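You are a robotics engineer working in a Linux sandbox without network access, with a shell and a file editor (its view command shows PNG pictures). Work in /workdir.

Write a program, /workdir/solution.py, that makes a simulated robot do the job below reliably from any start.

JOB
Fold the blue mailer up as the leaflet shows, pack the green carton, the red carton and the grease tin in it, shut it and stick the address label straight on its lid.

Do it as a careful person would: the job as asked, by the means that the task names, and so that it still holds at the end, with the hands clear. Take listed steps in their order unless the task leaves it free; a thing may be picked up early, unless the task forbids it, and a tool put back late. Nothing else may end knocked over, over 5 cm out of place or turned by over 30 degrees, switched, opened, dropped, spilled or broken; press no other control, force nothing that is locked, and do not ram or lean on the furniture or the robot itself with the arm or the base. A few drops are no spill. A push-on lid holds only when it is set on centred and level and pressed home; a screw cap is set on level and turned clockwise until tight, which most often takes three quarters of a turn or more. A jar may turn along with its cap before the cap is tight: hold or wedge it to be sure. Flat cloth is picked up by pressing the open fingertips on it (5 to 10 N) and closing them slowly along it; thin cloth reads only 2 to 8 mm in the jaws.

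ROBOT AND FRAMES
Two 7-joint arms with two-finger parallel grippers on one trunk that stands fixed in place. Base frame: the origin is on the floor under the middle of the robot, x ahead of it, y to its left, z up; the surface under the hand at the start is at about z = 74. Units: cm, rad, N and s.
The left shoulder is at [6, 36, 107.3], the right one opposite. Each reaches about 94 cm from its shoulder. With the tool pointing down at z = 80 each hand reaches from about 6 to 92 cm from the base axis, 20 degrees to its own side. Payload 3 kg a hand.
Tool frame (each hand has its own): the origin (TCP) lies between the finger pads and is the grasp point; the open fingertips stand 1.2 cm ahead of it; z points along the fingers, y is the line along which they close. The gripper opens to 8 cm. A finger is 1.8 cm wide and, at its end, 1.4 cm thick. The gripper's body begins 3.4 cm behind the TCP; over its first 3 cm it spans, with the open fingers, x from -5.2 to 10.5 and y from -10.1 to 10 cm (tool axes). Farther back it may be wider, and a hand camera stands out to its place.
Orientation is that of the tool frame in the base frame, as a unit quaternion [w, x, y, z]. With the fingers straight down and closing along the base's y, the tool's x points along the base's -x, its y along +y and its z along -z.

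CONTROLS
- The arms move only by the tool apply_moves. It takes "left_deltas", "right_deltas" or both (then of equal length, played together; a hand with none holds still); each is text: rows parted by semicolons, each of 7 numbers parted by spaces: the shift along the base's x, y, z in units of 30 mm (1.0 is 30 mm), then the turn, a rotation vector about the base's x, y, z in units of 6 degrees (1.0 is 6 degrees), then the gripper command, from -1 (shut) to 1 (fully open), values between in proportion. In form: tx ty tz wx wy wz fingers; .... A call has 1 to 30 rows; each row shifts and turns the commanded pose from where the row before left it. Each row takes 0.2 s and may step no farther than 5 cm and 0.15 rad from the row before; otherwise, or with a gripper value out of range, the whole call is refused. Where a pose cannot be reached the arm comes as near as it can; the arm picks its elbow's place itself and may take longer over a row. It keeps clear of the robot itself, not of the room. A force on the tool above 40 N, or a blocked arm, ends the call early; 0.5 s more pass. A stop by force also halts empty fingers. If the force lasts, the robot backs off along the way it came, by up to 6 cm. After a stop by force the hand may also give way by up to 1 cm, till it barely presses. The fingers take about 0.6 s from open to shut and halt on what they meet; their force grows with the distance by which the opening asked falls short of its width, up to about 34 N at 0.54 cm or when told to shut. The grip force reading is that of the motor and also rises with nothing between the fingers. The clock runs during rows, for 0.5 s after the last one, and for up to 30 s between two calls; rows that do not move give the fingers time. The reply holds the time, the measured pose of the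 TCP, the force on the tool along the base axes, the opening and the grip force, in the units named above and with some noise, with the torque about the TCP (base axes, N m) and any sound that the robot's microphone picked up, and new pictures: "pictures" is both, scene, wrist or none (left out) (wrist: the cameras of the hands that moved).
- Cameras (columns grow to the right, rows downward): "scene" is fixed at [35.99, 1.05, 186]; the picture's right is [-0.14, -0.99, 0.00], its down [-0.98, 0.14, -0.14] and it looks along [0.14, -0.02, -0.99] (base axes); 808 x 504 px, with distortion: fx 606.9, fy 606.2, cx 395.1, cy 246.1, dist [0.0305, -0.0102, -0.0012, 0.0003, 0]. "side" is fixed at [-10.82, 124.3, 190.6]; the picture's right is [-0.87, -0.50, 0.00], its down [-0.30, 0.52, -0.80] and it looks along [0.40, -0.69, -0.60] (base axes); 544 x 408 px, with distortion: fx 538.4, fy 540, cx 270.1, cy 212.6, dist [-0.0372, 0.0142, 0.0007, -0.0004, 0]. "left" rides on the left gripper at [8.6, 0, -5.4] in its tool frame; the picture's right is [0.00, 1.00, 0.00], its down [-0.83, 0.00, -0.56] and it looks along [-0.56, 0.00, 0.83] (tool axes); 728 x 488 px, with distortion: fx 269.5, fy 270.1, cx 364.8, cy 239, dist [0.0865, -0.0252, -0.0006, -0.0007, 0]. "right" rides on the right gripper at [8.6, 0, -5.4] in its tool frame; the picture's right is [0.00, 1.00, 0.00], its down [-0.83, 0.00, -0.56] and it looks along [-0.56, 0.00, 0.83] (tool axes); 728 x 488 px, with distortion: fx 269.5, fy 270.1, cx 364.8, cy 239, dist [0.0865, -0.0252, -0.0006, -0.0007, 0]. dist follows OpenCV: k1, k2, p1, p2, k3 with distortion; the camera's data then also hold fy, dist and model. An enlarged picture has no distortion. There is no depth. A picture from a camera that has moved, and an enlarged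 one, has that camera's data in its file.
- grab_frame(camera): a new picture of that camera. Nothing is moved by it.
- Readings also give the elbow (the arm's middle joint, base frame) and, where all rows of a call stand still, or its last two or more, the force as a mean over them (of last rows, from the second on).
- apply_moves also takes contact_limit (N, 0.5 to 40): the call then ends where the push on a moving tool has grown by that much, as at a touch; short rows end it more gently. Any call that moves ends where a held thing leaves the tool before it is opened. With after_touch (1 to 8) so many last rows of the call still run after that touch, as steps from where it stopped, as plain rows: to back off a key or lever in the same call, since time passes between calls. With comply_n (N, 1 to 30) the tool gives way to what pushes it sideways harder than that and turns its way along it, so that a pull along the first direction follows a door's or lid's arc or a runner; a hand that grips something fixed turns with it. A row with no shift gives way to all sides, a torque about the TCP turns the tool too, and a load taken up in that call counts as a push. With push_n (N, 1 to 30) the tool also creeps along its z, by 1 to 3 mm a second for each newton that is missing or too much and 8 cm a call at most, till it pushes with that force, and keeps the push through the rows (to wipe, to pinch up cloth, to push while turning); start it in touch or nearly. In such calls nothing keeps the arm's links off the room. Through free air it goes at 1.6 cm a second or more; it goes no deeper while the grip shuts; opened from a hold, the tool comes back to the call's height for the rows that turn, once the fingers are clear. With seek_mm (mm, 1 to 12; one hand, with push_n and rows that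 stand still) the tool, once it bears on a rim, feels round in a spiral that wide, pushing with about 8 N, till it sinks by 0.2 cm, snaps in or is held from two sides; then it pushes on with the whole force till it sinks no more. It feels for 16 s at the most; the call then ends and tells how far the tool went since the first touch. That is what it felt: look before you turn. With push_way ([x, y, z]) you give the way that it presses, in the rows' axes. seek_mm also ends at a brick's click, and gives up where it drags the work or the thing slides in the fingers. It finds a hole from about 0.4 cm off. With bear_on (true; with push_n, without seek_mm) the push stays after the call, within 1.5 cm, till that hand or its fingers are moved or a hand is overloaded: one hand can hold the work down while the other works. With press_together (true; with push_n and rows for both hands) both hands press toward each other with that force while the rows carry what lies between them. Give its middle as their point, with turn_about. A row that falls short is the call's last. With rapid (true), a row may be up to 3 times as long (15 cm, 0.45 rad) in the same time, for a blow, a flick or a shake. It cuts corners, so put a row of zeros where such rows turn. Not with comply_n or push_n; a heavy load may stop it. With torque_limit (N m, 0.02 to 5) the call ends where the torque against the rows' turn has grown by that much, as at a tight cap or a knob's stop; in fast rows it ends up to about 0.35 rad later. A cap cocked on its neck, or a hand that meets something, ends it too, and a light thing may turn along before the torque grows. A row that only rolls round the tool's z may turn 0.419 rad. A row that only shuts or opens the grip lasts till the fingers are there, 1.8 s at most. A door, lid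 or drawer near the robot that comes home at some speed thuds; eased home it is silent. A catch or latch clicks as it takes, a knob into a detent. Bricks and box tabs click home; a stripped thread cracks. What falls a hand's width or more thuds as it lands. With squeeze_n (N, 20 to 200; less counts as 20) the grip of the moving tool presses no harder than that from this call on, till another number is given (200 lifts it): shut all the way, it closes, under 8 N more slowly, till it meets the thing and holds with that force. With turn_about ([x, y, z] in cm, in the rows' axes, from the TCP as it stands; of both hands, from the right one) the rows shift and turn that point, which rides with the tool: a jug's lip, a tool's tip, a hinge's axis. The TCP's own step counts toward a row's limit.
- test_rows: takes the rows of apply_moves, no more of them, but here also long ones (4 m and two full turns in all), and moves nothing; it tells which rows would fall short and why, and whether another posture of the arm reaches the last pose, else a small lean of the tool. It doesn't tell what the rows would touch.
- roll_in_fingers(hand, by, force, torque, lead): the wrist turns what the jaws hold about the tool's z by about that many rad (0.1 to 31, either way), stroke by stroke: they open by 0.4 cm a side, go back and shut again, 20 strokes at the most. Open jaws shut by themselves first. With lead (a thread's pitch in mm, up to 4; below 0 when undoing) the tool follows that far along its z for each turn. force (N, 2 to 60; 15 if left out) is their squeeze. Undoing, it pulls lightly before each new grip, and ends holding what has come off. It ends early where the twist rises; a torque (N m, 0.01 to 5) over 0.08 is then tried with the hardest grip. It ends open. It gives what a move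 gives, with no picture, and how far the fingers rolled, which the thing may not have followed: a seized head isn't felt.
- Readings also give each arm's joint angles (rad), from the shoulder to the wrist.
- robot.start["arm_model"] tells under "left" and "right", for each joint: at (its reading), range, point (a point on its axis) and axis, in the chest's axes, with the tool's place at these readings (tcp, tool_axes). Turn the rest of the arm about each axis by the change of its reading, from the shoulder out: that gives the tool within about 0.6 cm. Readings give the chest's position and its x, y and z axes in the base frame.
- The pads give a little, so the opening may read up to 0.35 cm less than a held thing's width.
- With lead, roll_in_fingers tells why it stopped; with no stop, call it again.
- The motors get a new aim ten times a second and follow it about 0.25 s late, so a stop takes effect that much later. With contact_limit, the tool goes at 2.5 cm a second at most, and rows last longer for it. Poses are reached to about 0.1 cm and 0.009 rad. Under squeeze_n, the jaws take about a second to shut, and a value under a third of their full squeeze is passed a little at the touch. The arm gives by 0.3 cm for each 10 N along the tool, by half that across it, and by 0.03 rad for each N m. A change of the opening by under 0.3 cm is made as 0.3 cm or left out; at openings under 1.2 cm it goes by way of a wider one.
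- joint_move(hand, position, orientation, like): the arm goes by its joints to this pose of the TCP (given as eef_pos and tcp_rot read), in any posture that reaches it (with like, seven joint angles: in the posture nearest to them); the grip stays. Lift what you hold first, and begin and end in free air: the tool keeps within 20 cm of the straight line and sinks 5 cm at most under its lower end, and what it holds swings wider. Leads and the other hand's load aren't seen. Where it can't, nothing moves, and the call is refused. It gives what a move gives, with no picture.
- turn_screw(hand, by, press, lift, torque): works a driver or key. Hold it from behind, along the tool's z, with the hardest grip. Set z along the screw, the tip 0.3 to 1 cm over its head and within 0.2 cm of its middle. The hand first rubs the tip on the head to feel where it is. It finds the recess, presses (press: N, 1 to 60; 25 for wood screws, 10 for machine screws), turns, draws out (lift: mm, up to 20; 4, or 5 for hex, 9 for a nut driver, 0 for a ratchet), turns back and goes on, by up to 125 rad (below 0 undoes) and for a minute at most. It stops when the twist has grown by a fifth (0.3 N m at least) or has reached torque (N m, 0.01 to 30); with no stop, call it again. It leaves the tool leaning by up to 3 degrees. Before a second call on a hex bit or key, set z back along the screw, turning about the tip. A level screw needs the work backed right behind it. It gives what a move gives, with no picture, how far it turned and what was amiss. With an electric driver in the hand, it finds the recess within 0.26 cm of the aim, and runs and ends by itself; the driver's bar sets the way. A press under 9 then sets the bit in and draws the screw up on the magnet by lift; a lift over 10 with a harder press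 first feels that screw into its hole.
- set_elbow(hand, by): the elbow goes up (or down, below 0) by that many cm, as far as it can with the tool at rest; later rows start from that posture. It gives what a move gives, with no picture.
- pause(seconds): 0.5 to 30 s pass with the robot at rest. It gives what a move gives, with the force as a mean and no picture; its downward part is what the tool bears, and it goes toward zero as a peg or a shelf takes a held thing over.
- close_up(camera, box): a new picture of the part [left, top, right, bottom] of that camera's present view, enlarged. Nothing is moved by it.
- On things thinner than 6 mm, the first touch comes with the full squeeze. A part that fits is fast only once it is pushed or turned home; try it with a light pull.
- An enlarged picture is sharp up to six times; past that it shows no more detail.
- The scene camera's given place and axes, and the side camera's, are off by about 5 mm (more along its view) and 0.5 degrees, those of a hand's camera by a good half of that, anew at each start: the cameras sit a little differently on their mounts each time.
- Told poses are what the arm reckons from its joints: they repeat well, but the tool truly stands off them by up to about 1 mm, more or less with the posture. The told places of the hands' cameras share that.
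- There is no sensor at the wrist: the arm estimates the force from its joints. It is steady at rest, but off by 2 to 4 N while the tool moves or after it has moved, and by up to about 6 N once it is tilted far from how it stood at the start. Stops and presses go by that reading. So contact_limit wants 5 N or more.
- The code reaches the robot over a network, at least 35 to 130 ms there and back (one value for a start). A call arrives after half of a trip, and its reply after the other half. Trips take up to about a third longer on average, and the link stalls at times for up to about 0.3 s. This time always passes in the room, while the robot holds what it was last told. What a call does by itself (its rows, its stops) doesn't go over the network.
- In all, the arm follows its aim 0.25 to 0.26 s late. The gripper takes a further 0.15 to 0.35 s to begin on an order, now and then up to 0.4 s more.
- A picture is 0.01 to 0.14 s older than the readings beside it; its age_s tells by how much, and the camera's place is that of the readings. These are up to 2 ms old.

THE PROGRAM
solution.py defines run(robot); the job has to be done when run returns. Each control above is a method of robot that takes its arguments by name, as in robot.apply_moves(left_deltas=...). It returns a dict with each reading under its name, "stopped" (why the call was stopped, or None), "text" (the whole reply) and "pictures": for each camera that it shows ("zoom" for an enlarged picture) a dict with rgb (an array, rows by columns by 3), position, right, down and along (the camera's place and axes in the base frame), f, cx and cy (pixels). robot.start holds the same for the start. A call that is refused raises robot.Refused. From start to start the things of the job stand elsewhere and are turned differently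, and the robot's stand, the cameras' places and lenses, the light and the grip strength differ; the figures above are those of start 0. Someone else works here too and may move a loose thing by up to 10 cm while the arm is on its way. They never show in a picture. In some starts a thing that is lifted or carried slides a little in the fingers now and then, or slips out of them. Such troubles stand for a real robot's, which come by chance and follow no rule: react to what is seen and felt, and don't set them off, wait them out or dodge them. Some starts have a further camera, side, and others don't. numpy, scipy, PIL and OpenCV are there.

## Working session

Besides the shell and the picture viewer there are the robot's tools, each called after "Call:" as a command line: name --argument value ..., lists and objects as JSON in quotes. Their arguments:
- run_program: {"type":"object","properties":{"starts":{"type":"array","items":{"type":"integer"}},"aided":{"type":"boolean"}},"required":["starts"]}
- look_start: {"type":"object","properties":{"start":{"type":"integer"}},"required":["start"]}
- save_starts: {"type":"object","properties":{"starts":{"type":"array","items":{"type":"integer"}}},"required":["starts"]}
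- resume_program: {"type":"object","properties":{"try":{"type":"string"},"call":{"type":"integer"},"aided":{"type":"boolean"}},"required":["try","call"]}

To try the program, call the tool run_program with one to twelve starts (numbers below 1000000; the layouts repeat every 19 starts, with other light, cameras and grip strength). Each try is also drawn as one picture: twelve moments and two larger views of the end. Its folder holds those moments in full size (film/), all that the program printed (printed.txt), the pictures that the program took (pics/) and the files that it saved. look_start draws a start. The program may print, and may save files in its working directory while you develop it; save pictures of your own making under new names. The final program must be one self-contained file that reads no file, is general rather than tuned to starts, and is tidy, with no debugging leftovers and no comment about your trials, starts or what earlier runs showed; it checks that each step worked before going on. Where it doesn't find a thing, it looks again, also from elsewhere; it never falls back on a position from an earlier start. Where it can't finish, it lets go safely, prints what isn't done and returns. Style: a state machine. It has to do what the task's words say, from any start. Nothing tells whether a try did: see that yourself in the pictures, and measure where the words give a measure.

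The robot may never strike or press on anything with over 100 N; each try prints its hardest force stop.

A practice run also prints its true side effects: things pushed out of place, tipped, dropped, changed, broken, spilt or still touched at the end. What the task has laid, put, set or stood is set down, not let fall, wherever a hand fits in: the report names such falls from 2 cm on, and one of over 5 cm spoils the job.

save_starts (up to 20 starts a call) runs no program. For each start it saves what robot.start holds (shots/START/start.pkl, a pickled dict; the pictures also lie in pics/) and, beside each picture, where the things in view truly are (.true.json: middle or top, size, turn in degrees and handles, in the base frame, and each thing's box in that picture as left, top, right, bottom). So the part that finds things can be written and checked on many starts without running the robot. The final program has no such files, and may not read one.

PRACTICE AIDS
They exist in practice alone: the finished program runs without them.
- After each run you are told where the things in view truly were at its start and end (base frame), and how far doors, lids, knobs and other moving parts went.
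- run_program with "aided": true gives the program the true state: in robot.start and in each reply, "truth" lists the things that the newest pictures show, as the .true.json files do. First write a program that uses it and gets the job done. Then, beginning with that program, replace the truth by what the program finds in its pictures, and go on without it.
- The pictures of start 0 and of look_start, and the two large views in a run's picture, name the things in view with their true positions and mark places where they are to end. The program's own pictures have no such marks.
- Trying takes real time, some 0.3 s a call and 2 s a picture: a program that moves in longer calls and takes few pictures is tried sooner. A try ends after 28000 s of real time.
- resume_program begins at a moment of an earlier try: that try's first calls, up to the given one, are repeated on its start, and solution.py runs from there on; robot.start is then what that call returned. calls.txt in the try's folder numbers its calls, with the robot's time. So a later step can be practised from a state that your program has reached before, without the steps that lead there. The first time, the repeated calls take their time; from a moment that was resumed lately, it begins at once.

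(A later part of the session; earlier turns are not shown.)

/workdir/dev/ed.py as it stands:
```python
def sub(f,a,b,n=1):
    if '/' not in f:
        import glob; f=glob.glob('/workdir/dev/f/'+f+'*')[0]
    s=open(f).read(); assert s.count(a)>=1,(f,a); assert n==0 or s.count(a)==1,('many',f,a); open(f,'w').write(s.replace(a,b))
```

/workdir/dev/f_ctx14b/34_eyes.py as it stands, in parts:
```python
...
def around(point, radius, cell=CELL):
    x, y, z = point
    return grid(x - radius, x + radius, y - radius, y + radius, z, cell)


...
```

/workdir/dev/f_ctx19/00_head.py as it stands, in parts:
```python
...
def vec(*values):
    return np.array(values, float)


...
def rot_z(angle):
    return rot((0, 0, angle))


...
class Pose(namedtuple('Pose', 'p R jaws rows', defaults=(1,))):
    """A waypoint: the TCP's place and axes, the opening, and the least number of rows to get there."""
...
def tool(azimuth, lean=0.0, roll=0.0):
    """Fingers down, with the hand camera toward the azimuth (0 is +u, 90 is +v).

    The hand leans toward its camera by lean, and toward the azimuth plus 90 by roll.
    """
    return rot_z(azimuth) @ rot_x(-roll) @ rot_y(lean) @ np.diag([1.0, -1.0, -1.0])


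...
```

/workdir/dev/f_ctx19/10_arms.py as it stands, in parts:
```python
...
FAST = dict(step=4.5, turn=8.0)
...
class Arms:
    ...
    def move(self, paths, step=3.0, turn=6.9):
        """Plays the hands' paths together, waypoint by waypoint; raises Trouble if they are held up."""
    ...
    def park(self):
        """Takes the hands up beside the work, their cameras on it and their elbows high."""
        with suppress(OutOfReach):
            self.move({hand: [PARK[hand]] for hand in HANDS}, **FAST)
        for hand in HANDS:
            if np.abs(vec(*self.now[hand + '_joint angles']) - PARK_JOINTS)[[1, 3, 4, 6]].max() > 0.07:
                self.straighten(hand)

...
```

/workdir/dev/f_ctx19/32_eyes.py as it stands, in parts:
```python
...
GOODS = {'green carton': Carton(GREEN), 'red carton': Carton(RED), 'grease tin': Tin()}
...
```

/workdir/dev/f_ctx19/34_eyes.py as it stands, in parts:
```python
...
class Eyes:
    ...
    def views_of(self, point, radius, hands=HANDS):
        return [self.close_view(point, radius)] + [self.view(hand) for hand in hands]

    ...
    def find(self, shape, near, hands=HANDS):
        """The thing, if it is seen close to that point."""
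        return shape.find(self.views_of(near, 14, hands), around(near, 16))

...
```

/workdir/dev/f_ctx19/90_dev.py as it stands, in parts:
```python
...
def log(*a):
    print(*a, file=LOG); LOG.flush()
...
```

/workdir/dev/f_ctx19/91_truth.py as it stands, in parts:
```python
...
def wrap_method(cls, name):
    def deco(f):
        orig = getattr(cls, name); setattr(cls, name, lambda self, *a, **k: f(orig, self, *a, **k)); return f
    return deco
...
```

```bash
cd /workdir/dev; python3 - <<'E'
from ed import sub
sub('34','''        hand = 'left' if near[1] > -12 else 'right'
        self.arms.move({hand: [Pose(vec(np.clip(near[0] + 4, 50, 66), near[1], 103), tool(0), None)]}, **FAST)
        views = self.views_of(near, 14, [hand])
        self.arms.park()
        return shape.find(views, around(near, 16))
''','''        """Looks down on that point from three sides in turn, since glare or an arm may hide the thing from one."""
        hand, outward = ('left', 90) if near[1] > -12 else ('right', -90)
        for azimuth in (outward, 180, 0):
            x, y, _ = near + 4 * rot_z(azimuth)[:, 0]
            with suppress(OutOfReach):
                self.arms.move({hand: [Pose(vec(np.clip(x, 48, 66), y, 103), tool(azimuth), None)]}, **FAST)
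            thing = self.find(shape, near, [hand])
            if thing:
                break
        self.arms.park()
        return thing
''')
sub('60','''            good = self.eyes.find(GOODS[name], top, ['left'])
            if not good''','''            good = self.eyes.find(GOODS[name], top, ['left']) or height > 6 and good    # glare may hide it from afar
            if not good''')
E
sed -i 's/for azimuth in (outward, 180, 0):/for azimuth in (0, outward, 180):/' f/34_eyes.py
./mk.sh 90_dev.py 91_truth.py; awk 'length>120' f/[0-6]*.py; cat res.py; cat f/94_stop.py
```

```text
# usage: res.py RUN CALL [custom.py] [STOP=state] : builds a dev solution that resumes the job
import sys, json, subprocess, re
run, call = sys.argv[1], int(sys.argv[2])
custom = next((a for a in sys.argv[3:] if a.endswith('.py')), None)
stop = next((a[5:] for a in sys.argv[3:] if a.startswith('STOP=')), None)
first = next((a[6:] for a in sys.argv[3:] if a.startswith('STATE=')), None)
L = open(f'/workdir/{run}/log.txt').read().split('\n')
cal = next(l for l in L if l.startswith('CAL'))[4:]
i = cal.index('} [') + 1
st = [json.loads(l[6:]) for l in L if l.startswith('STATE')]
st = [s for s in st if s['call'] <= call][-1]
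code = f'''
_CAMS, _B, _S = json.loads({cal[:i]!r}), json.loads({cal[i:]!r}), json.loads({json.dumps(st)!r})
STOP = {stop!r}
def _survey(self):
    e = self.eyes
    for n, c in _CAMS.items(): e.cameras[n].cast, e.cameras[n].mount = c[0], vec(*c[1:])
    e.overhead = e.view('scene'); e.table = grid(_B[0] - 4, _B[1], -62, 66, 0, 0.25)
    self.bench = Bench(_B[0], _B[1], Frame(*_B[2]), Thing(vec(*_B[3]), _B[4]))
    self.mailer = Frame(*_S['mailer'])
    for k in 'folds hoped to_do side squeezes lean interrupted'.split(): setattr(self, k, _S[k])
    self.arms.clicks = _S.get('clicks', 0)
    self.places = {{k: vec(*v) for k, v in _S['places'].items()}}
    self.arms.held = {{k: Hold(*v) for k, v in _S['held'].items()}}
    for h in HANDS:
        if self.arms.opening(h) < .4: self.arms.aim[h] = self.arms.aim[h].using(0)
        elif h in self.arms.held: self.arms.aim[h] = self.arms.aim[h].using(4.3)
    log('CAL', json.dumps(_CAMS), json.dumps(_B))
    if 'custom' in globals():
        r = custom(self)
        if not r: raise Halt
        return r
    return {first or st['state']!r}
Job.survey = _survey
_init = Arms.__init__
def _i(self, robot):
    robot.start.update(robot.pause(seconds=0.5)); _init(self, robot)
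Arms.__init__ = _i
def snap(job, name, cams=('scene', 'left', 'right'), r=16):
    from PIL import Image
    for c in cams:
        v = job.eyes.close_view(job.mailer.to_base((0, 0, 5)), r) if c == 'scene' else job.eyes.view(c) if c != 'side' else View(job.arms.call('grab_frame', camera='side')['pictures']['side'], Camera())
        Image.fromarray(v.rgb.astype('uint8')).save(f'{{name}}_{{c}}.png')
'''
if custom: code += open(custom).read()
open('/workdir/dev/f/92_res.py', 'w').write(code)
subprocess.run(['/workdir/dev/mk.sh', '90_dev.py', '91_truth.py', '92_res.py'])
print(st['state'], st['call'], st['mailer'])
STOP = 'wing'
```

```bash
cd /workdir/dev; cat > f/95_blind.py <<'E'
_SKIP = [0]
@wrap_method(Eyes, 'seek')
def _(orig, self, *a):
    _SKIP[0] = 3
    try: return orig(self, *a)
    finally: _SKIP[0] = 0
@wrap_method(Eyes, 'find')
def _(orig, self, *a):
    r = orig(self, *a)
    if _SKIP[0]:
        _SKIP[0] -= 1; log('      BLIND', bool(r)); return None
    return r
E
./mk.sh 90_dev.py 91_truth.py 95_blind.py
```

```text
(no output)
```

Call:
run_program --starts '[100,102,3,6,11,12]'

```text
start 100: the program ran to its end; ended at 1755 s after 1106 calls; force stops 0; side effects: none; picture: runs/146_start100/film.png
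truly, at the start (base frame, cm): blue mailer middle [46.9, 9.5, 74.1], turned -95.0 degrees; green carton middle [51.8, 42.3, 75.6], turned 82.0 degrees; blue mailer inside top [47.3, 9.4, 74.3], turned -95.0 degrees; red carton middle [59.5, 41.2, 75.6], turned 82.0 degrees; grease tin middle [67.0, 40.2, 75.6], turned 82.0 degrees; address label middle [48.2, -30.2, 81.5], turned -97.0 degrees; blue mailer right back ear middle [54.8, -3.3, 74.1], turned to 0.0 degrees (shut 90.0, open 0.0); blue mailer right lid wing middle [63.9, -3.3, 74.1], turned to 0.0 degrees (shut 90.0, open 0.0); blue mailer right outer wall middle [45.8, -3.8, 74.1], turned to -0.0 degrees (shut 90.0, open 0.0); blue mailer back wall middle [56.0, 8.7, 74.1], turned to -0.0 degrees (shut 90.0, open 0.0); blue mailer right wall top middle [45.5, -7.6, 74.1], turned to 0.0 degrees (shut 90.0, open 0.0); blue mailer lid middle [64.9, 7.9, 74.1], turned to -0.0 degrees (shut 90.0, open 0.0); blue mailer right inner wall middle [45.1, -11.3, 74.1], turned to 0.0 degrees (shut 90.0, open 0.0); blue mailer right front ear middle [37.0, -1.8, 74.1], turned to -0.0 degrees (shut 90.0, open 0.0); blue mailer tuck flap middle [73.4, 7.2, 74.1], turned to -0.0 degrees (shut 90.0, open 0.0); order board middle [59.7, 41.2, 74.4], turned 82.0 degrees
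truly, at the end (base frame, cm): blue mailer middle [58.2, -0.3, 74.1], turned -89.0 degrees; green carton middle [59.0, -3.3, 75.1], turned -179.0 degrees; blue mailer inside top [58.6, -0.3, 74.3], turned -89.0 degrees; red carton middle [59.1, 2.6, 75.1], turned -179.0 degrees; grease tin middle [57.9, -0.4, 76.7], turned -97.0 degrees; address label middle [58.4, -2.4, 81.0], turned -89.0 degrees; label feeder middle [52.5, -30.7, 77.7], turned -97.0 degrees; order board middle [59.7, 41.2, 74.4], turned 82.0 degrees; teal swim shirt middle [68.7, -52.9, 77.2], its own corners (two of the hem, then the upper outer ends) [[76.6, -52.5, 74.1], [69.4, -53.3, 74.1], [63.8, -43.1, 74.1], [74.2, -60.6, 74.1]], the middle of its top edge [60.3, -50.7, 74.5], 21% lying open; blue mailer right wall top middle [58.4, -9.8, 81.0], turned to 91.8 degrees (shut 90.0, open 0.0); blue mailer left wall top middle [58.1, 9.2, 81.1], turned to 85.4 degrees (shut 90.0, open 0.0); orange towel middle [64.8, 61.0, 75.9], its own corners [[61.8, 56.2, 74.3], [56.2, 64.6, 74.3], [59.7, 65.9, 78.0], [77.1, 52.5, 74.3]], 36% lying open; blue mailer right outer wall middle [58.4, -10.1, 77.6], turned to 89.6 degrees (shut 90.0, open 0.0); blue mailer right lid wing middle [58.6, -8.9, 78.3], turned to 90.7 degrees (shut 90.0, open 0.0); blue mailer right front ear middle [55.2, -9.8, 77.5], turned to 89.5 degrees (shut 90.0, open 0.0); blue mailer left outer wall middle [58.1, 9.6, 77.6], turned to 89.6 degrees (shut 90.0, open 0.0)
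truly, parts that move: blue mailer right back ear turns from 90 (shut) to 0 (open) degrees: 0 at the start, -1.2 to 145.2 on the way, 89.5 at the end; blue mailer right lid wing turns from 90 (shut) to 0 (open) degrees: 0 at the start, 0 to 157.1 on the way, 90.7 at the end; blue mailer right outer wall turns from 90 (shut) to 0 (open) degrees: -0 at the start, -0 to 90.4 on the way, 89.6 at the end; blue mailer back wall turns from 90 (shut) to 0 (open) degrees: -0 at the start, -0.1 to 91.1 on the way, 90.9 at the end; blue mailer right wall top turns from 90 (shut) to 0 (open) degrees: 0 at the start, 0 to 97.2 on the way, 91.8 at the end; blue mailer lid turns from 90 (shut) to 0 (open) degrees: -0 at the start, -2.4 to 91.5 on the way, 91.5 at the end; blue mailer right inner wall turns from 90 (shut) to 0 (open) degrees: 0 at the start, 0 to 108.2 on the way, 87.6 at the end; blue mailer right front ear turns from 90 (shut) to 0 (open) degrees: -0 at the start, -27.9 to 132.7 on the way, 89.5 at the end
Not done: stick the label

start 102: the program ran to its end; ended at 874 s after 486 calls; force stops 0; side effects: none; picture: runs/146_start102/film.png
truly, at the start (base frame, cm): blue mailer middle [51.0, 11.7, 74.1], turned -63.0 degrees; green carton middle [58.7, 44.0, 75.6], turned 79.0 degrees; blue mailer inside top [51.3, 11.8, 74.3], turned -63.0 degrees; red carton middle [66.4, 42.6, 75.6], turned 79.0 degrees; grease tin middle [73.8, 41.1, 75.6], turned 79.0 degrees; address label middle [49.0, -30.4, 81.5], turned -67.0 degrees; blue mailer right wall top middle [58.6, -3.6, 74.1], turned to 0.0 degrees (shut 90.0, open 0.0); blue mailer right inner wall middle [60.3, -7.0, 74.1], turned to 0.0 degrees (shut 90.0, open 0.0);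 blue mailer right outer wall middle [56.9, -0.2, 74.1], turned to -0.0 degrees (shut 90.0, open 0.0); blue mailer right back ear middle [64.4, 4.9, 74.1], turned to 0.0 degrees (shut 90.0, open 0.0); blue mailer right front ear middle [48.3, -3.1, 74.1], turned to -0.0 degrees (shut 90.0, open 0.0); blue mailer left inner wall middle [41.7, 30.3, 74.1], turned to 0.0 degrees (shut 90.0, open 0.0); blue mailer right lid wing middle [72.2, 9.6, 74.1], turned to 0.0 degrees (shut 90.0, open 0.0); blue mailer left wall top middle [43.4, 27.0, 74.1], turned to 0.0 degrees (shut 90.0, open 0.0); blue mailer back wall middle [59.1, 15.7, 74.1], turned to -0.0 degrees (shut 90.0, open 0.0); blue mailer left outer wall middle [45.1, 23.6, 74.1], turned to -0.0 degrees (shut 90.0, open 0.0)
truly, at the end (base frame, cm): blue mailer middle [56.8, -0.1, 74.1], turned -89.0 degrees; green carton middle [57.5, -2.9, 75.1], turned -180.0 degrees; blue mailer inside top [57.2, -0.1, 74.3], turned -89.0 degrees; red carton middle [57.5, 2.9, 75.1], turned -179.0 degrees; grease tin middle [56.6, -0.1, 76.7], turned -100.0 degrees; address label middle [57.1, -2.0, 81.0], turned -90.0 degrees; label feeder middle [52.9, -28.7, 77.7], turned -67.0 degrees; order board middle [66.6, 42.5, 74.4], turned 79.0 degrees; teal swim shirt middle [73.7, -52.9, 77.2], its own corners (two of the hem, then the upper outer ends) [[81.6, -52.5, 74.1], [74.4, -53.3, 74.1], [68.8, -43.1, 74.1], [79.2, -60.6, 74.1]], the middle of its top edge [65.3, -50.7, 74.5], 21% lying open; blue mailer right wall top middle [56.9, -9.6, 81.0], turned to 92.3 degrees (shut 90.0, open 0.0); blue mailer left wall top middle [56.7, 9.4, 81.0], turned to 91.5 degrees (shut 90.0, open 0.0); orange towel middle [69.8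, 61.0, 75.9], its own corners [[66.8, 56.2, 74.3], [61.2, 64.6, 74.3], [64.7, 65.9, 78.0], [82.1, 52.5, 74.3]], 36% lying open; blue mailer right outer wall middle [56.9, -9.9, 77.6], turned to 89.6 degrees (shut 90.0, open 0.0); blue mailer left outer wall middle [56.7, 9.8, 77.6], turned to 89.6 degrees (shut 90.0, open 0.0); blue mailer right lid wing middle [57.0, -8.7, 78.3], turned to 92.9 degrees (shut 90.0, open 0.0); blue mailer left back ear middle [59.8, 9.5, 77.4], turned to 89.5 degrees (shut 90.0, open 0.0)
truly, parts that move: blue mailer right wall top turns from 90 (shut) to 0 (open) degrees: 0 at the start, 0 to 97.9 on the way, 92.3 at the end; blue mailer right inner wall turns from 90 (shut) to 0 (open) degrees: 0 at the start, 0 to 106.8 on the way, 87.1 at the end; blue mailer right outer wall turns from 90 (shut) to 0 (open) degrees: -0 at the start, -0 to 90.4 on the way, 89.6 at the end; blue mailer right back ear turns from 90 (shut) to 0 (open) degrees: 0 at the start, -1.2 to 144.2 on the way, 89.5 at the end; blue mailer right front ear turns from 90 (shut) to 0 (open) degrees: -0 at the start, -27.9 to 133.3 on the way, 89.5 at the end; blue mailer left inner wall turns from 90 (shut) to 0 (open) degrees: 0 at the start, 0 to 108.2 on the way, 87.9 at the end; blue mailer right lid wing turns from 90 (shut) to 0 (open) degrees: 0 at the start, 0 to 159.8 on the way, 92.9 at the end; blue mailer left wall top turns from 90 (shut) to 0 (open) degrees: 0 at the start, -0.6 to 98 on the way, 91.5 at the end

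start 3: the program ran to its end; ended at 904 s after 496 calls; force stops 0; side effects: none; picture: runs/146_start3/film.png
truly, at the start (base frame, cm): blue mailer middle [35.5, 7.5, 74.1], turned -100.0 degrees; green carton middle [50.4, 41.0, 75.6], turned -81.0 degrees; blue mailer inside top [35.9, 7.5, 74.3], turned -100.0 degrees; red carton middle [42.7, 39.8, 75.6], turned -81.0 degrees; grease tin middle [35.1, 38.7, 75.6], turned -81.0 degrees; address label middle [45.2, -30.9, 81.5], turned -99.0 degrees; blue mailer tuck flap middle [61.8, 2.9, 74.1], turned to -0.0 degrees (shut 90.0, open 0.0); order board middle [42.5, 39.8, 74.4], turned -81.0 degrees; blue mailer right lid wing middle [51.3, -6.7, 74.1], turned to 0.0 degrees (shut 90.0, open 0.0); blue mailer lid middle [53.3, 4.4, 74.1], turned to -0.0 degrees (shut 90.0, open 0.0); blue mailer left inner wall middle [39.2, 28.0, 74.1], turned to 0.0 degrees (shut 90.0, open 0.0); blue mailer right back ear middle [42.3, -5.9, 74.1], turned to 0.0 degrees (shut 90.0, open 0.0); blue mailer back wall middle [44.5, 5.9, 74.1], turned to -0.0 degrees (shut 90.0, open 0.0); blue mailer left lid wing middle [55.3, 15.5, 74.1], turned to 0.0 degrees (shut 90.0, open 0.0); orange towel middle [59.7, 61.0, 75.9], its own corners [[56.8, 56.2, 74.3], [51.1, 64.6, 74.3], [54.7, 65.9, 78.0], [72.1, 52.6, 74.3]], 36% lying open; blue mailer left wall top middle [38.5, 24.4, 74.1], turned to 0.0 degrees (shut 90.0, open 0.0)
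truly, at the end (base frame, cm): blue mailer middle [57.3, 0.8, 74.1], turned -88.0 degrees; green carton middle [58.1, -2.3, 75.1], turned 2.0 degrees; blue mailer inside top [57.7, 0.8, 74.3], turned -88.0 degrees; red carton middle [57.8, 3.6, 75.1], turned 2.0 degrees; grease tin middle [57.1, 0.5, 76.7], turned 101.0 degrees; address label middle [57.5, -1.0, 81.0], turned -87.0 degrees; label feeder middle [49.5, -31.6, 77.7], turned -99.0 degrees; teal swim shirt middle [63.7, -52.9, 77.2], its own corners (two of the hem, then the upper outer ends) [[71.6, -52.4, 74.1], [64.4, -53.3, 74.1], [58.8, -43.1, 74.1], [69.2, -60.6, 74.1]], the middle of its top edge [55.3, -50.7, 74.5], 21% lying open; order board middle [42.5, 39.8, 74.4], turned -81.0 degrees; blue mailer left wall top middle [56.9, 10.3, 81.1], turned to 81.8 degrees (shut 90.0, open 0.0); orange towel middle [59.7, 61.0, 75.9], its own corners [[56.8, 56.2, 74.3], [51.1, 64.6, 74.3], [54.7, 65.9, 78.0], [72.1, 52.6, 74.3]], 36% lying open; blue mailer right wall top middle [57.7, -8.7, 81.1], turned to 82.3 degrees (shut 90.0, open 0.0); blue mailer left outer wall middle [56.9, 10.7, 77.6], turned to 89.7 degrees (shut 90.0, open 0.0); blue mailer left back ear middle [60.0, 10.4, 77.4], turned to 89.5 degrees (shut 90.0, open 0.0); blue mailer left inner wall middle [56.9, 10.0, 77.8], turned to 97.5 degrees (shut 90.0, open 0.0); blue mailer left lid wing middle [57.1, 9.3, 78.3], turned to 94.6 degrees (shut 90.0, open 0.0)
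truly, parts that move: blue mailer tuck flap turns from 90 (shut) to 0 (open) degrees: -0 at the start, -0 to 118.5 on the way, 88.2 at the end; blue mailer right lid wing turns from 90 (shut) to 0 (open) degrees: 0 at the start, 0 to 156.7 on the way, 90.1 at the end; blue mailer lid turns from 90 (shut) to 0 (open) degrees: -0 at the start, -2.5 to 91.5 on the way, 91.4 at the end; blue mailer left inner wall turns from 90 (shut) to 0 (open) degrees: 0 at the start, 0 to 109.9 on the way, 97.5 at the end; blue mailer right back ear turns from 90 (shut) to 0 (open) degrees: 0 at the start, -1.2 to 143.7 on the way, 89.5 at the end; blue mailer back wall turns from 90 (shut) to 0 (open) degrees: -0 at the start, -0 to 91.1 on the way, 91 at the end; blue mailer left lid wing turns from 90 (shut) to 0 (open) degrees: 0 at the start, 0 to 160.9 on the way, 94.6 at the end; blue mailer left wall top turns from 90 (shut) to 0 (open) degrees: 0 at the start, -0.6 to 98 on the way, 81.8 at the end

start 6: the program ran to its end; ended at 854 s after 476 calls; force stops 0; side effects: none; picture: runs/146_start6/film.png
truly, at the start (base frame, cm): blue mailer middle [56.3, 16.5, 74.1], turned -111.0 degrees; green carton middle [83.4, 45.9, 75.6], turned -93.0 degrees; blue mailer inside top [56.7, 16.4, 74.3], turned -111.0 degrees; red carton middle [75.6, 46.3, 75.6], turned -93.0 degrees; grease tin middle [68.0, 46.6, 75.6], turned -93.0 degrees; address label middle [63.2, -23.8, 81.5], turned -121.0 degrees; blue mailer right inner wall middle [48.9, -2.9, 74.1], turned to 0.0 degrees (shut 90.0, open 0.0); blue mailer right wall top middle [50.2, 0.6, 74.1], turned to 0.0 degrees (shut 90.0, open 0.0); blue mailer right outer wall middle [51.6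, 4.1, 74.1], turned to -0.0 degrees (shut 90.0, open 0.0); blue mailer right back ear middle [60.4, 2.1, 74.1], turned to 0.0 degrees (shut 90.0, open 0.0); blue mailer right front ear middle [43.7, 8.5, 74.1], turned to -0.0 degrees (shut 90.0, open 0.0); blue mailer right lid wing middle [69.1, -0.5, 74.1], turned to 0.0 degrees (shut 90.0, open 0.0); label feeder middle [66.9, -26.0, 77.7], turned -121.0 degrees; blue mailer left front ear middle [52.3, 30.9, 74.1], turned to -0.0 degrees (shut 90.0, open 0.0); blue mailer back wall middle [64.8, 13.3, 74.1], turned to -0.0 degrees (shut 90.0, open 0.0); blue mailer left inner wall middle [63.8, 35.9, 74.1], turned to 0.0 degrees (shut 90.0, open 0.0)
truly, at the end (base frame, cm): blue mailer middle [56.0, 0.3, 74.1], turned -91.0 degrees; green carton middle [56.5, -2.8, 75.1], turned -2.0 degrees; blue mailer inside top [56.4, 0.3, 74.3], turned -91.0 degrees; red carton middle [56.8, 3.2, 75.1], turned -1.0 degrees; grease tin middle [55.9, 0.2, 76.7], turned 87.0 degrees; address label middle [56.2, -1.6, 81.0], turned -91.0 degrees; label feeder middle [66.9, -26.0, 77.7], turned -121.0 degrees; order board middle [75.4, 46.3, 74.4], turned -93.0 degrees; blue mailer left wall top middle [56.2, 9.8, 81.1], turned to 81.6 degrees (shut 90.0, open 0.0); blue mailer right wall top middle [55.8, -9.2, 81.1], turned to 82.3 degrees (shut 90.0, open 0.0); teal swim shirt middle [83.7, -47.9, 77.2], its own corners (two of the hem, then the upper outer ends) [[91.6, -47.4, 74.1], [84.4, -48.3, 74.1], [78.8, -38.1, 74.1], [89.2, -55.6, 74.1]], the middle of its top edge [75.3, -45.7, 74.5], 21% lying open; blue mailer left outer wall middle [56.2, 10.1, 77.6], turned to 89.7 degrees (shut 90.0, open 0.0); blue mailer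 right outer wall middle [55.7, -9.6, 77.6], turned to 89.6 degrees (shut 90.0, open 0.0); blue mailer left inner wall middle [56.2, 9.4, 77.8], turned to 97.7 degrees (shut 90.0, open 0.0); blue mailer left back ear middle [59.3, 9.7, 77.4], turned to 89.5 degrees (shut 90.0, open 0.0); blue mailer left lid wing middle [56.4, 8.8, 78.3], turned to 93.5 degrees (shut 90.0, open 0.0)
truly, parts that move: blue mailer right inner wall turns from 90 (shut) to 0 (open) degrees: 0 at the start, 0 to 107.4 on the way, 97 at the end; blue mailer right wall top turns from 90 (shut) to 0 (open) degrees: 0 at the start, 0 to 98.1 on the way, 82.3 at the end; blue mailer right outer wall turns from 90 (shut) to 0 (open) degrees: -0 at the start, -0 to 90.4 on the way, 89.6 at the end; blue mailer right back ear turns from 90 (shut) to 0 (open) degrees: 0 at the start, -1.2 to 142.6 on the way, 89.5 at the end; blue mailer right front ear turns from 90 (shut) to 0 (open) degrees: -0 at the start, -21.4 to 131.8 on the way, 89.5 at the end; blue mailer right lid wing turns from 90 (shut) to 0 (open) degrees: 0 at the start, 0 to 158.8 on the way, 93.2 at the end; blue mailer left front ear turns from 90 (shut) to 0 (open) degrees: -0 at the start, -21.4 to 134.4 on the way, 89.5 at the end; blue mailer back wall turns from 90 (shut) to 0 (open) degrees: -0 at the start, -0 to 91.1 on the way, 90.9 at the end

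start 11: the program ran to its end; ended at 1073 s after 652 calls; force stops 1, the hardest at 40 N; side effects: none; picture: runs/146_start11/film.png
truly, at the start (base frame, cm): blue mailer middle [38.0, 4.2, 74.1], turned -73.0 degrees; green carton middle [48.3, 34.0, 75.6], turned -94.0 degrees; blue mailer inside top [38.4, 4.3, 74.3], turned -73.0 degrees; red carton middle [40.5, 34.6, 75.6], turned -94.0 degrees; grease tin middle [32.9, 35.2, 75.6], turned -94.0 degrees; address label middle [47.4, -32.6, 81.5], turned -116.0 degrees; blue mailer right back ear middle [50.2, -4.6, 74.1], turned to 0.0 degrees (shut 90.0, open 0.0); order board middle [40.3, 34.6, 74.4], turned -94.0 degrees; blue mailer right lid wing middle [58.6, -1.2, 74.1], turned to 0.0 degrees (shut 90.0, open 0.0); blue mailer right wall top middle [43.1, -12.1, 74.1], turned to 0.0 degrees (shut 90.0, open 0.0); blue mailer right inner wall middle [44.2, -15.7, 74.1], turned to 0.0 degrees (shut 90.0, open 0.0); blue mailer right outer wall middle [42.0, -8.5, 74.1], turned to -0.0 degrees (shut 90.0, open 0.0); blue mailer left back ear middle [43.0, 18.3, 74.1], turned to 0.0 degrees (shut 90.0, open 0.0); blue mailer left inner wall middle [31.8, 24.0, 74.1], turned to 0.0 degrees (shut 90.0, open 0.0); blue mailer left lid wing middle [51.9, 20.3, 74.1], turned to 0.0 degrees (shut 90.0, open 0.0); blue mailer left wall top middle [32.9, 20.5, 74.1], turned to 0.0 degrees (shut 90.0, open 0.0)
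truly, at the end (base frame, cm): blue mailer middle [55.4, -0.1, 74.1], turned -91.0 degrees; green carton middle [55.8, -3.1, 75.1], turned -2.0 degrees; blue mailer inside top [55.8, -0.1, 74.3], turned -91.0 degrees; red carton middle [56.2, 2.9, 75.1], turned -1.0 degrees; grease tin middle [55.5, -0.1, 76.7], turned 85.0 degrees; address label middle [55.7, -1.9, 81.0], turned -92.0 degrees; label feeder middle [51.2, -34.5, 77.7], turned -116.0 degrees; orange towel middle [59.7, 56.0, 75.9], its own corners [[56.8, 51.2, 74.3], [51.1, 59.6, 74.3], [54.7, 60.9, 78.0], [72.1, 47.6, 74.3]], 36% lying open; teal swim shirt middle [63.7, -57.9, 77.2], its own corners (two of the hem, then the upper outer ends) [[71.6, -57.4, 74.1], [64.4, -58.3, 74.1], [58.8, -48.1, 74.1], [69.2, -65.6, 74.1]], the middle of its top edge [55.3, -55.7, 74.5], 21% lying open; order board middle [40.3, 34.6, 74.4], turned -94.0 degrees; blue mailer right wall top middle [55.3, -9.6, 81.1], turned to 80.8 degrees (shut 90.0, open 0.0); blue mailer left wall top middle [55.6, 9.5, 81.1], turned to 79.7 degrees (shut 90.0, open 0.0); blue mailer right outer wall middle [55.3, -9.9, 77.6], turned to 89.7 degrees (shut 90.0, open 0.0); blue mailer left outer wall middle [55.6, 9.8, 77.6], turned to 89.7 degrees (shut 90.0, open 0.0); blue mailer right back ear middle [58.3, -9.6, 77.4], turned to 89.5 degrees (shut 90.0, open 0.0); blue mailer right inner wall middle [55.3, -9.2, 77.8], turned to 98.5 degrees (shut 90.0, open 0.0)
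truly, parts that move: blue mailer right back ear turns from 90 (shut) to 0 (open) degrees: 0 at the start, -1.2 to 144.3 on the way, 89.5 at the end; blue mailer right lid wing turns from 90 (shut) to 0 (open) degrees: 0 at the start, 0 to 158.2 on the way, 93.5 at the end; blue mailer right wall top turns from 90 (shut) to 0 (open) degrees: 0 at the start, -0.1 to 97.2 on the way, 80.8 at the end; blue mailer right inner wall turns from 90 (shut) to 0 (open) degrees: 0 at the start, -0.1 to 105.8 on the way, 98.5 at the end; blue mailer right outer wall turns from 90 (shut) to 0 (open) degrees: -0 at the start, -0 to 90.4 on the way, 89.7 at the end; blue mailer left back ear turns from 90 (shut) to 0 (open) degrees: 0 at the start, -2.6 to 140.4 on the way, 89.5 at the end; blue mailer left inner wall turns from 90 (shut) to 0 (open) degrees: 0 at the start, 0 to 110.4 on the way, 99.6 at the end; blue mailer left lid wing turns from 90 (shut) to 0 (open) degrees: 0 at the start, 0 to 157.8 on the way, 93.1 at the end
back_wall: stopped in row 12 (left hand): the force on the tool passed its limit at 40 N (the readings are from after the stop); the commanded pose is now the measured one
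take_up: the red carton has slipped out of the left hand
take_up: the red carton has slipped out of the left hand
take_up: the red carton is not in the left hand

start 12: the program ran to its end; ended at 1698 s after 1083 calls; force stops 0; side effects: none; picture: runs/146_start12/film.png
truly, at the start (base frame, cm): blue mailer middle [55.1, -4.8, 74.1], turned -95.0 degrees; green carton middle [49.8, 25.7, 75.6], turned 96.0 degrees; blue mailer inside top [55.5, -4.8, 74.3], turned -95.0 degrees; red carton middle [57.5, 26.5, 75.6], turned 96.0 degrees; grease tin middle [65.1, 27.2, 75.6], turned 96.0 degrees; address label middle [56.4, -44.8, 81.5], turned -79.0 degrees; blue mailer right front ear middle [45.1, -15.9, 74.1], turned to -0.0 degrees (shut 90.0, open 0.0); blue mailer right outer wall middle [53.9, -18.0, 74.1], turned to -0.0 degrees (shut 90.0, open 0.0); order board middle [57.7, 26.5, 74.4], turned 96.0 degrees; blue mailer right wall top middle [53.6, -21.8, 74.1], turned to 0.0 degrees (shut 90.0, open 0.0); blue mailer front wall middle [46.0, -4.0, 74.1], turned to 0.0 degrees (shut 90.0, open 0.0); blue mailer left inner wall middle [56.9, 16.0, 74.1], turned to 0.0 degrees (shut 90.0, open 0.0); blue mailer left wall top middle [56.6, 12.3, 74.1], turned to 0.0 degrees (shut 90.0, open 0.0); blue mailer right inner wall middle [53.3, -25.5, 74.1], turned to 0.0 degrees (shut 90.0, open 0.0); blue mailer left front ear middle [47.2, 8.0, 74.1], turned to -0.0 degrees (shut 90.0, open 0.0); blue mailer right back ear middle [63.0, -17.5, 74.1], turned to 0.0 degrees (shut 90.0, open 0.0)
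truly, at the end (base frame, cm): blue mailer middle [57.2, -2.9, 74.1], turned -89.0 degrees; green carton middle [58.1, -5.9, 75.1], turned -180.0 degrees; blue mailer inside top [57.6, -2.9, 74.3], turned -89.0 degrees; red carton middle [58.1, 0.1, 75.1], turned 180.0 degrees; grease tin middle [57.1, -2.9, 76.7], turned -84.0 degrees; address label middle [57.4, -4.9, 81.0], turned -89.0 degrees; label feeder middle [60.6, -43.9, 77.7], turned -79.0 degrees; order board middle [57.7, 26.5, 74.4], turned 96.0 degrees; orange towel middle [74.7, 46.0, 75.9], its own corners [[71.8, 41.2, 74.3], [66.1, 49.6, 74.3], [69.7, 50.9, 78.0], [87.1, 37.6, 74.3]], 36% lying open; blue mailer right wall top middle [57.3, -12.5, 81.0], turned to 92.4 degrees (shut 90.0, open 0.0); blue mailer right outer wall middle [57.3, -12.8, 77.6], turned to 89.6 degrees (shut 90.0, open 0.0); blue mailer right lid wing middle [57.5, -11.5, 78.3], turned to 92.0 degrees (shut 90.0, open 0.0); blue mailer right inner wall middle [57.3, -12.1, 77.6], turned to 87.0 degrees (shut 90.0, open 0.0); blue mailer right back ear middle [60.4, -12.4, 77.4], turned to 89.5 degrees (shut 90.0, open 0.0); blue mailer right front ear middle [54.2, -12.5, 77.5], turned to 89.5 degrees (shut 90.0, open 0.0); blue mailer left wall top middle [57.1, 6.6, 81.1], turned to 87.5 degrees (shut 90.0, open 0.0)
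truly, parts that move: blue mailer right front ear turns from 90 (shut) to 0 (open) degrees: -0 at the start, -25.5 to 133.3 on the way, 89.5 at the end; blue mailer right outer wall turns from 90 (shut) to 0 (open) degrees: -0 at the start, -0 to 90.4 on the way, 89.6 at the end; blue mailer right wall top turns from 90 (shut) to 0 (open) degrees: 0 at the start, 0 to 98.2 on the way, 92.4 at the end; blue mailer front wall turns from 90 (shut) to 0 (open) degrees: 0 at the start, 0 to 145.7 on the way, 89.4 at the end; blue mailer left inner wall turns from 90 (shut) to 0 (open) degrees: 0 at the start, 0 to 111.2 on the way, 91.9 at the end; blue mailer left wall top turns from 90 (shut) to 0 (open) degrees: 0 at the start, -0.5 to 98.7 on the way, 87.5 at the end; blue mailer right inner wall turns from 90 (shut) to 0 (open) degrees: 0 at the start, 0 to 106.9 on the way, 87 at the end; blue mailer left front ear turns from 90 (shut) to 0 (open) degrees: -0 at the start, -25.5 to 132.2 on the way, 89.5 at the end
Not done: stick the label
```

```bash
cd /workdir; for s in 100 12; do echo "--- $s"; grep -n "FIND address\|STUCK\|== \|BLIND" runs/146_start$s/log.txt | grep -A22 "== inspect" | head -26 | cut -c1-170; done; echo; grep -h "BLIND" runs/146_start*/log.txt | sort | uniq -c; grep -h "short by\|OutOfReach\|REFUSED" runs/146_*/log.txt | cut -c1-200 | head -20; grep -n "TROUBLE" -B14 runs/146_start11/log.txt | grep -v STATE | head -24 | cut -c1-230
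```

```text
--- 100
449:== inspect call 476
451:      FIND address label 3 (array([57.87, -2.13, 81.07]), -89.8, 1.6) None
452:      BLIND True
454:      FIND address label 2 (array([57.86, -2.08, 81.07]), -89.5, 1.6) None
455:      BLIND True
457:      FIND address label 2 (array([57.87, -2.  , 81.03]), -90.1, 1.6) None
458:      BLIND True
460:      FIND address label 2 (array([57.56, -1.97, 81.51]), -89.6, 1.6) None
462:      STUCK [ 1.88 -0.16  7.51  0.02]
463:== smooth_label call 489
465:      FIND address label 3 (array([57.87, -2.13, 81.07]), -89.7, 1.6) None
466:      BLIND True
468:      FIND address label 2 (array([57.86, -2.1 , 81.15]), -89.7, 1.6) None
469:      BLIND True
471:      FIND address label 2 (array([57.84, -2.08, 80.91]), -89.9, 1.6) None
472:      BLIND True
474:      FIND address label 2 (array([57.58, -1.96, 81.54]), -89.5, 1.6) None
476:      STUCK [ 1.87 -0.14  7.54  0.12]
490:== inspect call 520
492:      FIND address label 3 (array([57.89, -2.13, 81.09]), -89.8, 1.6) None
493:      BLIND True
495:      FIND address label 2 (array([57.83, -2.09, 80.95]), -89.5, 1.6) None
496:      BLIND True
498:      FIND address label 2 (array([57.88, -1.98, 81.07]), -90.1, 1.6) None
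499:      BLIND True
501:      FIND address label 2 (array([57.54, -1.96, 81.57]), -89.7, 1.6) None
--- 12
426:== inspect call 453
428:      FIND address label 3 (array([56.78, -4.49, 81.05]), -89.4, 1.6) None
429:      BLIND True
431:      FIND address label 2 (array([56.71, -4.37, 80.94]), -89.0, 1.6) None
432:      BLIND True
434:      FIND address label 2 (array([56.89, -4.37, 81.19]), -90.0, 1.6) None
435:      BLIND True
437:      FIND address label 2 (array([56.8 , -4.37, 81.46]), -89.1, 1.6) None
439:      STUCK [1.85 0.19 7.46 0.52]
440:== smooth_label call 466
442:      FIND address label 3 (array([56.79, -4.49, 81.01]), -89.3, 1.6) None
443:      BLIND True
445:      FIND address label 2 (array([56.71, -4.39, 80.94]), -88.9, 1.6) None
446:      BLIND True
448:      FIND address label 2 (array([56.87, -4.37, 81.2 ]), -89.7, 1.6) None
449:      BLIND True
451:      FIND address label 2 (array([56.78, -4.4 , 81.5 ]), -89.3, 1.6) None
455:      STUCK [1.89 0.18 7.5  0.38]
467:== inspect call 497
469:      FIND address label 3 (array([56.81, -4.51, 81.08]), -89.3, 1.6) None
470:      BLIND True
472:      FIND address label 2 (array([56.75, -4.34, 80.87]), -89.1, 1.6) None
473:      BLIND True
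475:      FIND address label 2 (array([56.9 , -4.44, 81.16]), -89.7, 1.6) None
476:      BLIND True
478:      FIND address label 2 (array([56.83, -4.41, 81.46]), -89.2, 1.6) None

     12       BLIND False
    327       BLIND True
REFUSED the red carton has slipped out of the left hand
REFUSED the red carton has slipped out of the left hand
#523 t=902 crease_tuck:1854 | l e0.23 F0,2,2 o0.26 el16,23  oached as far as the arm can: row 12 (row 12: the arm would meet the other arm; short by 0.3 cm and 0.052 rad)
54-#53 t=102 take_front_wall:1452 | l e0.06 F1,0,2 o0.29 el25,32 
55-#54 t=105 start_back_crease:1585 | r e0.04 F0,-1,-1 o0.00 el26,-27 
56-#55 t=111 start_back_crease:1586 | r e0.49 F0,-2,11 o0.00 el31,-25 
57-#56 t=116 start_back_crease:1587 | l e0.06 F-2,3,1 o0.29 el32,34 
58-#57 t=126 pause 
59-#58 t=129 start_back_crease:1591 | l e0.07 F2,0,0 o0.29 el22,33 
60-#59 t=133 start_back_crease:1592 | r e0.04 F0,2,1 o0.00 el20,-30 
61-#60 t=136 back_wall:1565 | l e0.11 F0,0,2 o0.29 el25,32 
62-#61 t=139 back_wall:1568 | r e0.04 F3,1,-1 o0.00 el29,-24 
63-#62 t=140 leave_front_wall:1458 | l e0.07 F0,0,1 o3.50 el25,32 
64-#63 t=142 leave_front_wall:1460 | l e0.06 F1,1,1 o3.50 el5,26 
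65-#64 t=149 back_wall:1572 | l e0.52 F-1,2,17 o7.99 el18,15 
66-#65 t=150 back_wall:1572 | l e0.80 F-3,2,26 o7.99 el18,15 
67-#66 t=153 back_wall:1573 | r e17.68 F1,0,0 o0.00 el13,-30 stopped in row 12 (left hand): the force on the tool passed its limit at 40 N (the readings are the left forearm leant on something, up to 11 N
68:TROUBLE stopped in row 12 (left hand): the force on the tool passed its limit at 40 N (the readings are from after the stop); the commanded pose is now the measured one
--
269-      BLIND True
270-#274 t=571 pick:1713 | l e0.07 F0,0,1 o5.59 el3,35 
271-      FIND red carton 2 (array([40.39, 34.57, 76.32]), 265.7, 1.5) None
272-#277 t=574 pick:1713 | l e0.04 F1,0,-1 o5.59 el12,37 | r e0.02 F0,0,-1 o4.51 el12,-37 
273-== take_up call 277
275-#278 t=576 hover_over:1774 | l e0.08 F1,1,-1 o6.18 el4,36 
276-      FIND red carton 2 (array([40.39, 34.53, 76.41]), -94.4, 1.5) None
277-#281 t=578 hover_over:1774 | l e0.04 F-1,0,1 o6.18 el14,35 
```

```bash
cd /workdir; sed -n 1,80p runs/146_start11/log.txt | grep -v "^STATE\|^CAL" | tail -42 | cut -c1-260; grep -n "def back_wall" -A48 dev/f/60_job.py; grep -l "leant" runs/1[2-4]*/log.txt
```

```text
== front_wall call 33
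== square_up call 33
#34 t=76 approach:1430 | r e0.12 F1,0,0 o3.98 el8,-30 
      LOOK approach:1431<take_front_wall:1451<square_up:1552 [35.04, 2.92, -74.17] d=0.03 s=0.86  | 
#38 t=80 take_front_wall:1452 | r e0.05 F2,0,-1 o0.29 el18,-25 
#39 t=82 carry:1477 | r e0.09 F0,0,-2 o0.29 el15,-27 
#40 t=83 carry:1480 | r e0.04 F0,-1,-1 o0.29 el19,-26 
#41 t=88 carry:1483 | r e0.05 F2,-1,1 o0.29 el21,-24 
#42 t=89 carry:1488 | r e0.05 F2,-1,1 o0.29 el21,-24 
#43 t=90 leave_front_wall:1458 | r e0.05 F2,-2,1 o3.48 el21,-24 
#44 t=92 leave_front_wall:1460 | r e0.11 F0,0,-1 o3.48 el13,-29 
#45 t=94 stand_back:1422 | l e0.02 F0,0,2 o0.00 el12,36 | r e0.08 F0,-1,-1 o3.48 el12,-37 
      LOOK stand_back:1424<square_up:1555 [45.9, 1.43, -90.08] d=0.15 s=0.88  floor=-0 B=0 F=86 | 
== square_up call 48
== back_wall call 48
#49 t=98 approach:1430 | l e0.06 F1,0,2 o4.00 el11,30 
      LOOK approach:1431<take_front_wall:1451<back_wall:1561 [45.88, 1.43, -90.04] d=0.03 s=0.77  | 
#53 t=102 take_front_wall:1452 | l e0.06 F1,0,2 o0.29 el25,32 
#54 t=105 start_back_crease:1585 | r e0.04 F0,-1,-1 o0.00 el26,-27 
#55 t=111 start_back_crease:1586 | r e0.49 F0,-2,11 o0.00 el31,-25 
#56 t=116 start_back_crease:1587 | l e0.06 F-2,3,1 o0.29 el32,34 
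#57 t=126 pause 
#58 t=129 start_back_crease:1591 | l e0.07 F2,0,0 o0.29 el22,33 
#59 t=133 start_back_crease:1592 | r e0.04 F0,2,1 o0.00 el20,-30 
#60 t=136 back_wall:1565 | l e0.11 F0,0,2 o0.29 el25,32 
#61 t=139 back_wall:1568 | r e0.04 F3,1,-1 o0.00 el29,-24 
#62 t=140 leave_front_wall:1458 | l e0.07 F0,0,1 o3.50 el25,32 
#63 t=142 leave_front_wall:1460 | l e0.06 F1,1,1 o3.50 el5,26 
#64 t=149 back_wall:1572 | l e0.52 F-1,2,17 o7.99 el18,15 
#65 t=150 back_wall:1572 | l e0.80 F-3,2,26 o7.99 el18,15 
#66 t=153 back_wall:1573 | r e17.68 F1,0,0 o0.00 el13,-30 stopped in row 12 (left hand): the force on the tool passed its limit at 40 N (the readings are the left forearm leant on something, up to 11 N
TROUBLE stopped in row 12 (left hand): the force on the tool passed its limit at 40 N (the readings are from after the stop); the commanded pose is now the measured one
== recover call 66
#67 t=155 withdraw:2046 | l e0.06 F0,-2,1 o8.01 el18,15 | r e0.16 F1,0,-1 o1.98 el13,-30 
#68 t=156 withdraw:2046 | l e0.10 F1,0,0 o8.01 el14,22 | r e0.18 F0,-1,-2 o2.00 el12,-31 
#69 t=159 withdraw:2046 | l e0.08 F0,0,0 o8.01 el2,23 | r e0.18 F2,0,-1 o2.00 el1,-39 
#70 t=161 withdraw:2049 | l e0.09 F1,1,1 o8.01 el12,35 | r e0.19 F1,1,-2 o2.00 el12,-37 
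#71 t=164 joint_move | l e0.03 F1,0,1 o8.01 el12,37 
   straighten left [-1.04 -0.08  0.87  2.11  0.47  1.2  -1.95] [-0.19 -0.05  0.03  2.12  0.41  1.18 -1.91]
#72 t=165 stand_back:1422 | l e0.04 F0,0,0 o8.01 el12,37 | r e0.03 F1,-1,0 o2.00 el12,-37 
      LOOK stand_back:1424<recover:2025 [35.17, 4.7, -120.68] d=16.55 s=0.90  floor=41 B=41 lid=-1 F=84 | 
== square_up call 75
211:    def back_wall(self):
212-        """Starts the back crease by swinging the floor up, then folds the wall over by the lid."""
213-        self.expect('lid', 'front', floor=0.0, back=78.0)
214-        frame, grip = self.take_front_wall(1, -6.5, 20)
215-        if self.folds['back'] < 38:
216-            self.start_back_crease(frame, grip)
217-        back = self.folds['back']
218-        self.go(frame, aid=floor_raised(grip, [angle for angle in (45, 35, 25, 15, 5) if angle < self.folds['floor']]
219-                                        + [0]))
220-        self.folds['floor'] = 0.0
221-        self.go(frame, [tips_at((9, 26, 24), tool(0, 18), 0), behind_tuck(back - 9, 5, gap=1),
222-                        behind_tuck(back - 3, 5, 3)])
223-        self.leave_front_wall(frame, grip)
224-        hover, down, up = hold_down(-20.5, 0, 180, 10, depth=0.6)
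225-        self.go(frame, aid=[hover] + down)
226-        self.go(frame, [behind_tuck(angle, np.interp(angle, (42, 90), (5, 3.6)))
227-                        for angle in (50, 60, 70, 85, 95, 105, 115, 125, 132, 137) if angle > back])
228-        self.arms.wait(15)
229-        self.go(frame, [behind_tuck(angle) for angle in (125, 110, 95, 80, 70, 62)]
230-                + [tips_at((7, 17, 28), tool(0, 18), 0)])
231-        self.go(frame, tips_at((24, 10, 28), tool(0), 0), up)
232-        self.stand_back()
233-        return 'square_up'
234-
235-    def start_back_crease(self, frame, grip):
236-        other = frame.facing(-1)
237-        hover, down, up = hold_down(-7.5, 9.3, 90, 22, 8, jaws=0)
238-        self.go(other, aid=hover, **FAST)
239-        self.go(other, aid=down)
240-        self.go(frame, aid=floor_raised(grip, [angle for angle in (5, 12, 20, 30, 40, 50, 60, 70, 77, 83)
241-                                               if angle > self.folds['floor']]))
242-        self.folds.update(floor=44.0, back=45.0)
243-        self.arms.wait(10)
244-        self.go(frame, aid=floor_raised(grip, (72, 60, 50, 44)))
245-        self.go(other, aid=up + [tips_at((-20, 18, 25), tool(180), 0)])
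246-
247-    # -------- states: the side walls
248-
249-    def side_wall(self):
250-        """Folds the ears of one end in, and rolls its side wall over them till the tabs click home."""
251-        end, first = END[self.side], self.side < 0
252-        outer, roll_in = self.folds[end + ' outer'], self.folds[end + ' top'] + self.folds[end + ' inner']
253-        if outer > 76 and (self.arms.clicks >= 2 or self.squeezes >= 2 and roll_in > 150):
254-            self.folds.update(locked(end))
255-            self.side, self.squeezes, self.arms.clicks = -self.side, 0, 0
256-            return 'side_wall' if first else 'centre'
257-        self.expect('lid', **locked(end))
258-        goal = self.bench.place_for(end + ' wall', self.side)
259-        frame, grip = self.take_front_wall(self.side, -5.5, 15 if first else 21)
runs/126_start23/log.txt
runs/126_start24/log.txt
runs/146_start11/log.txt
```

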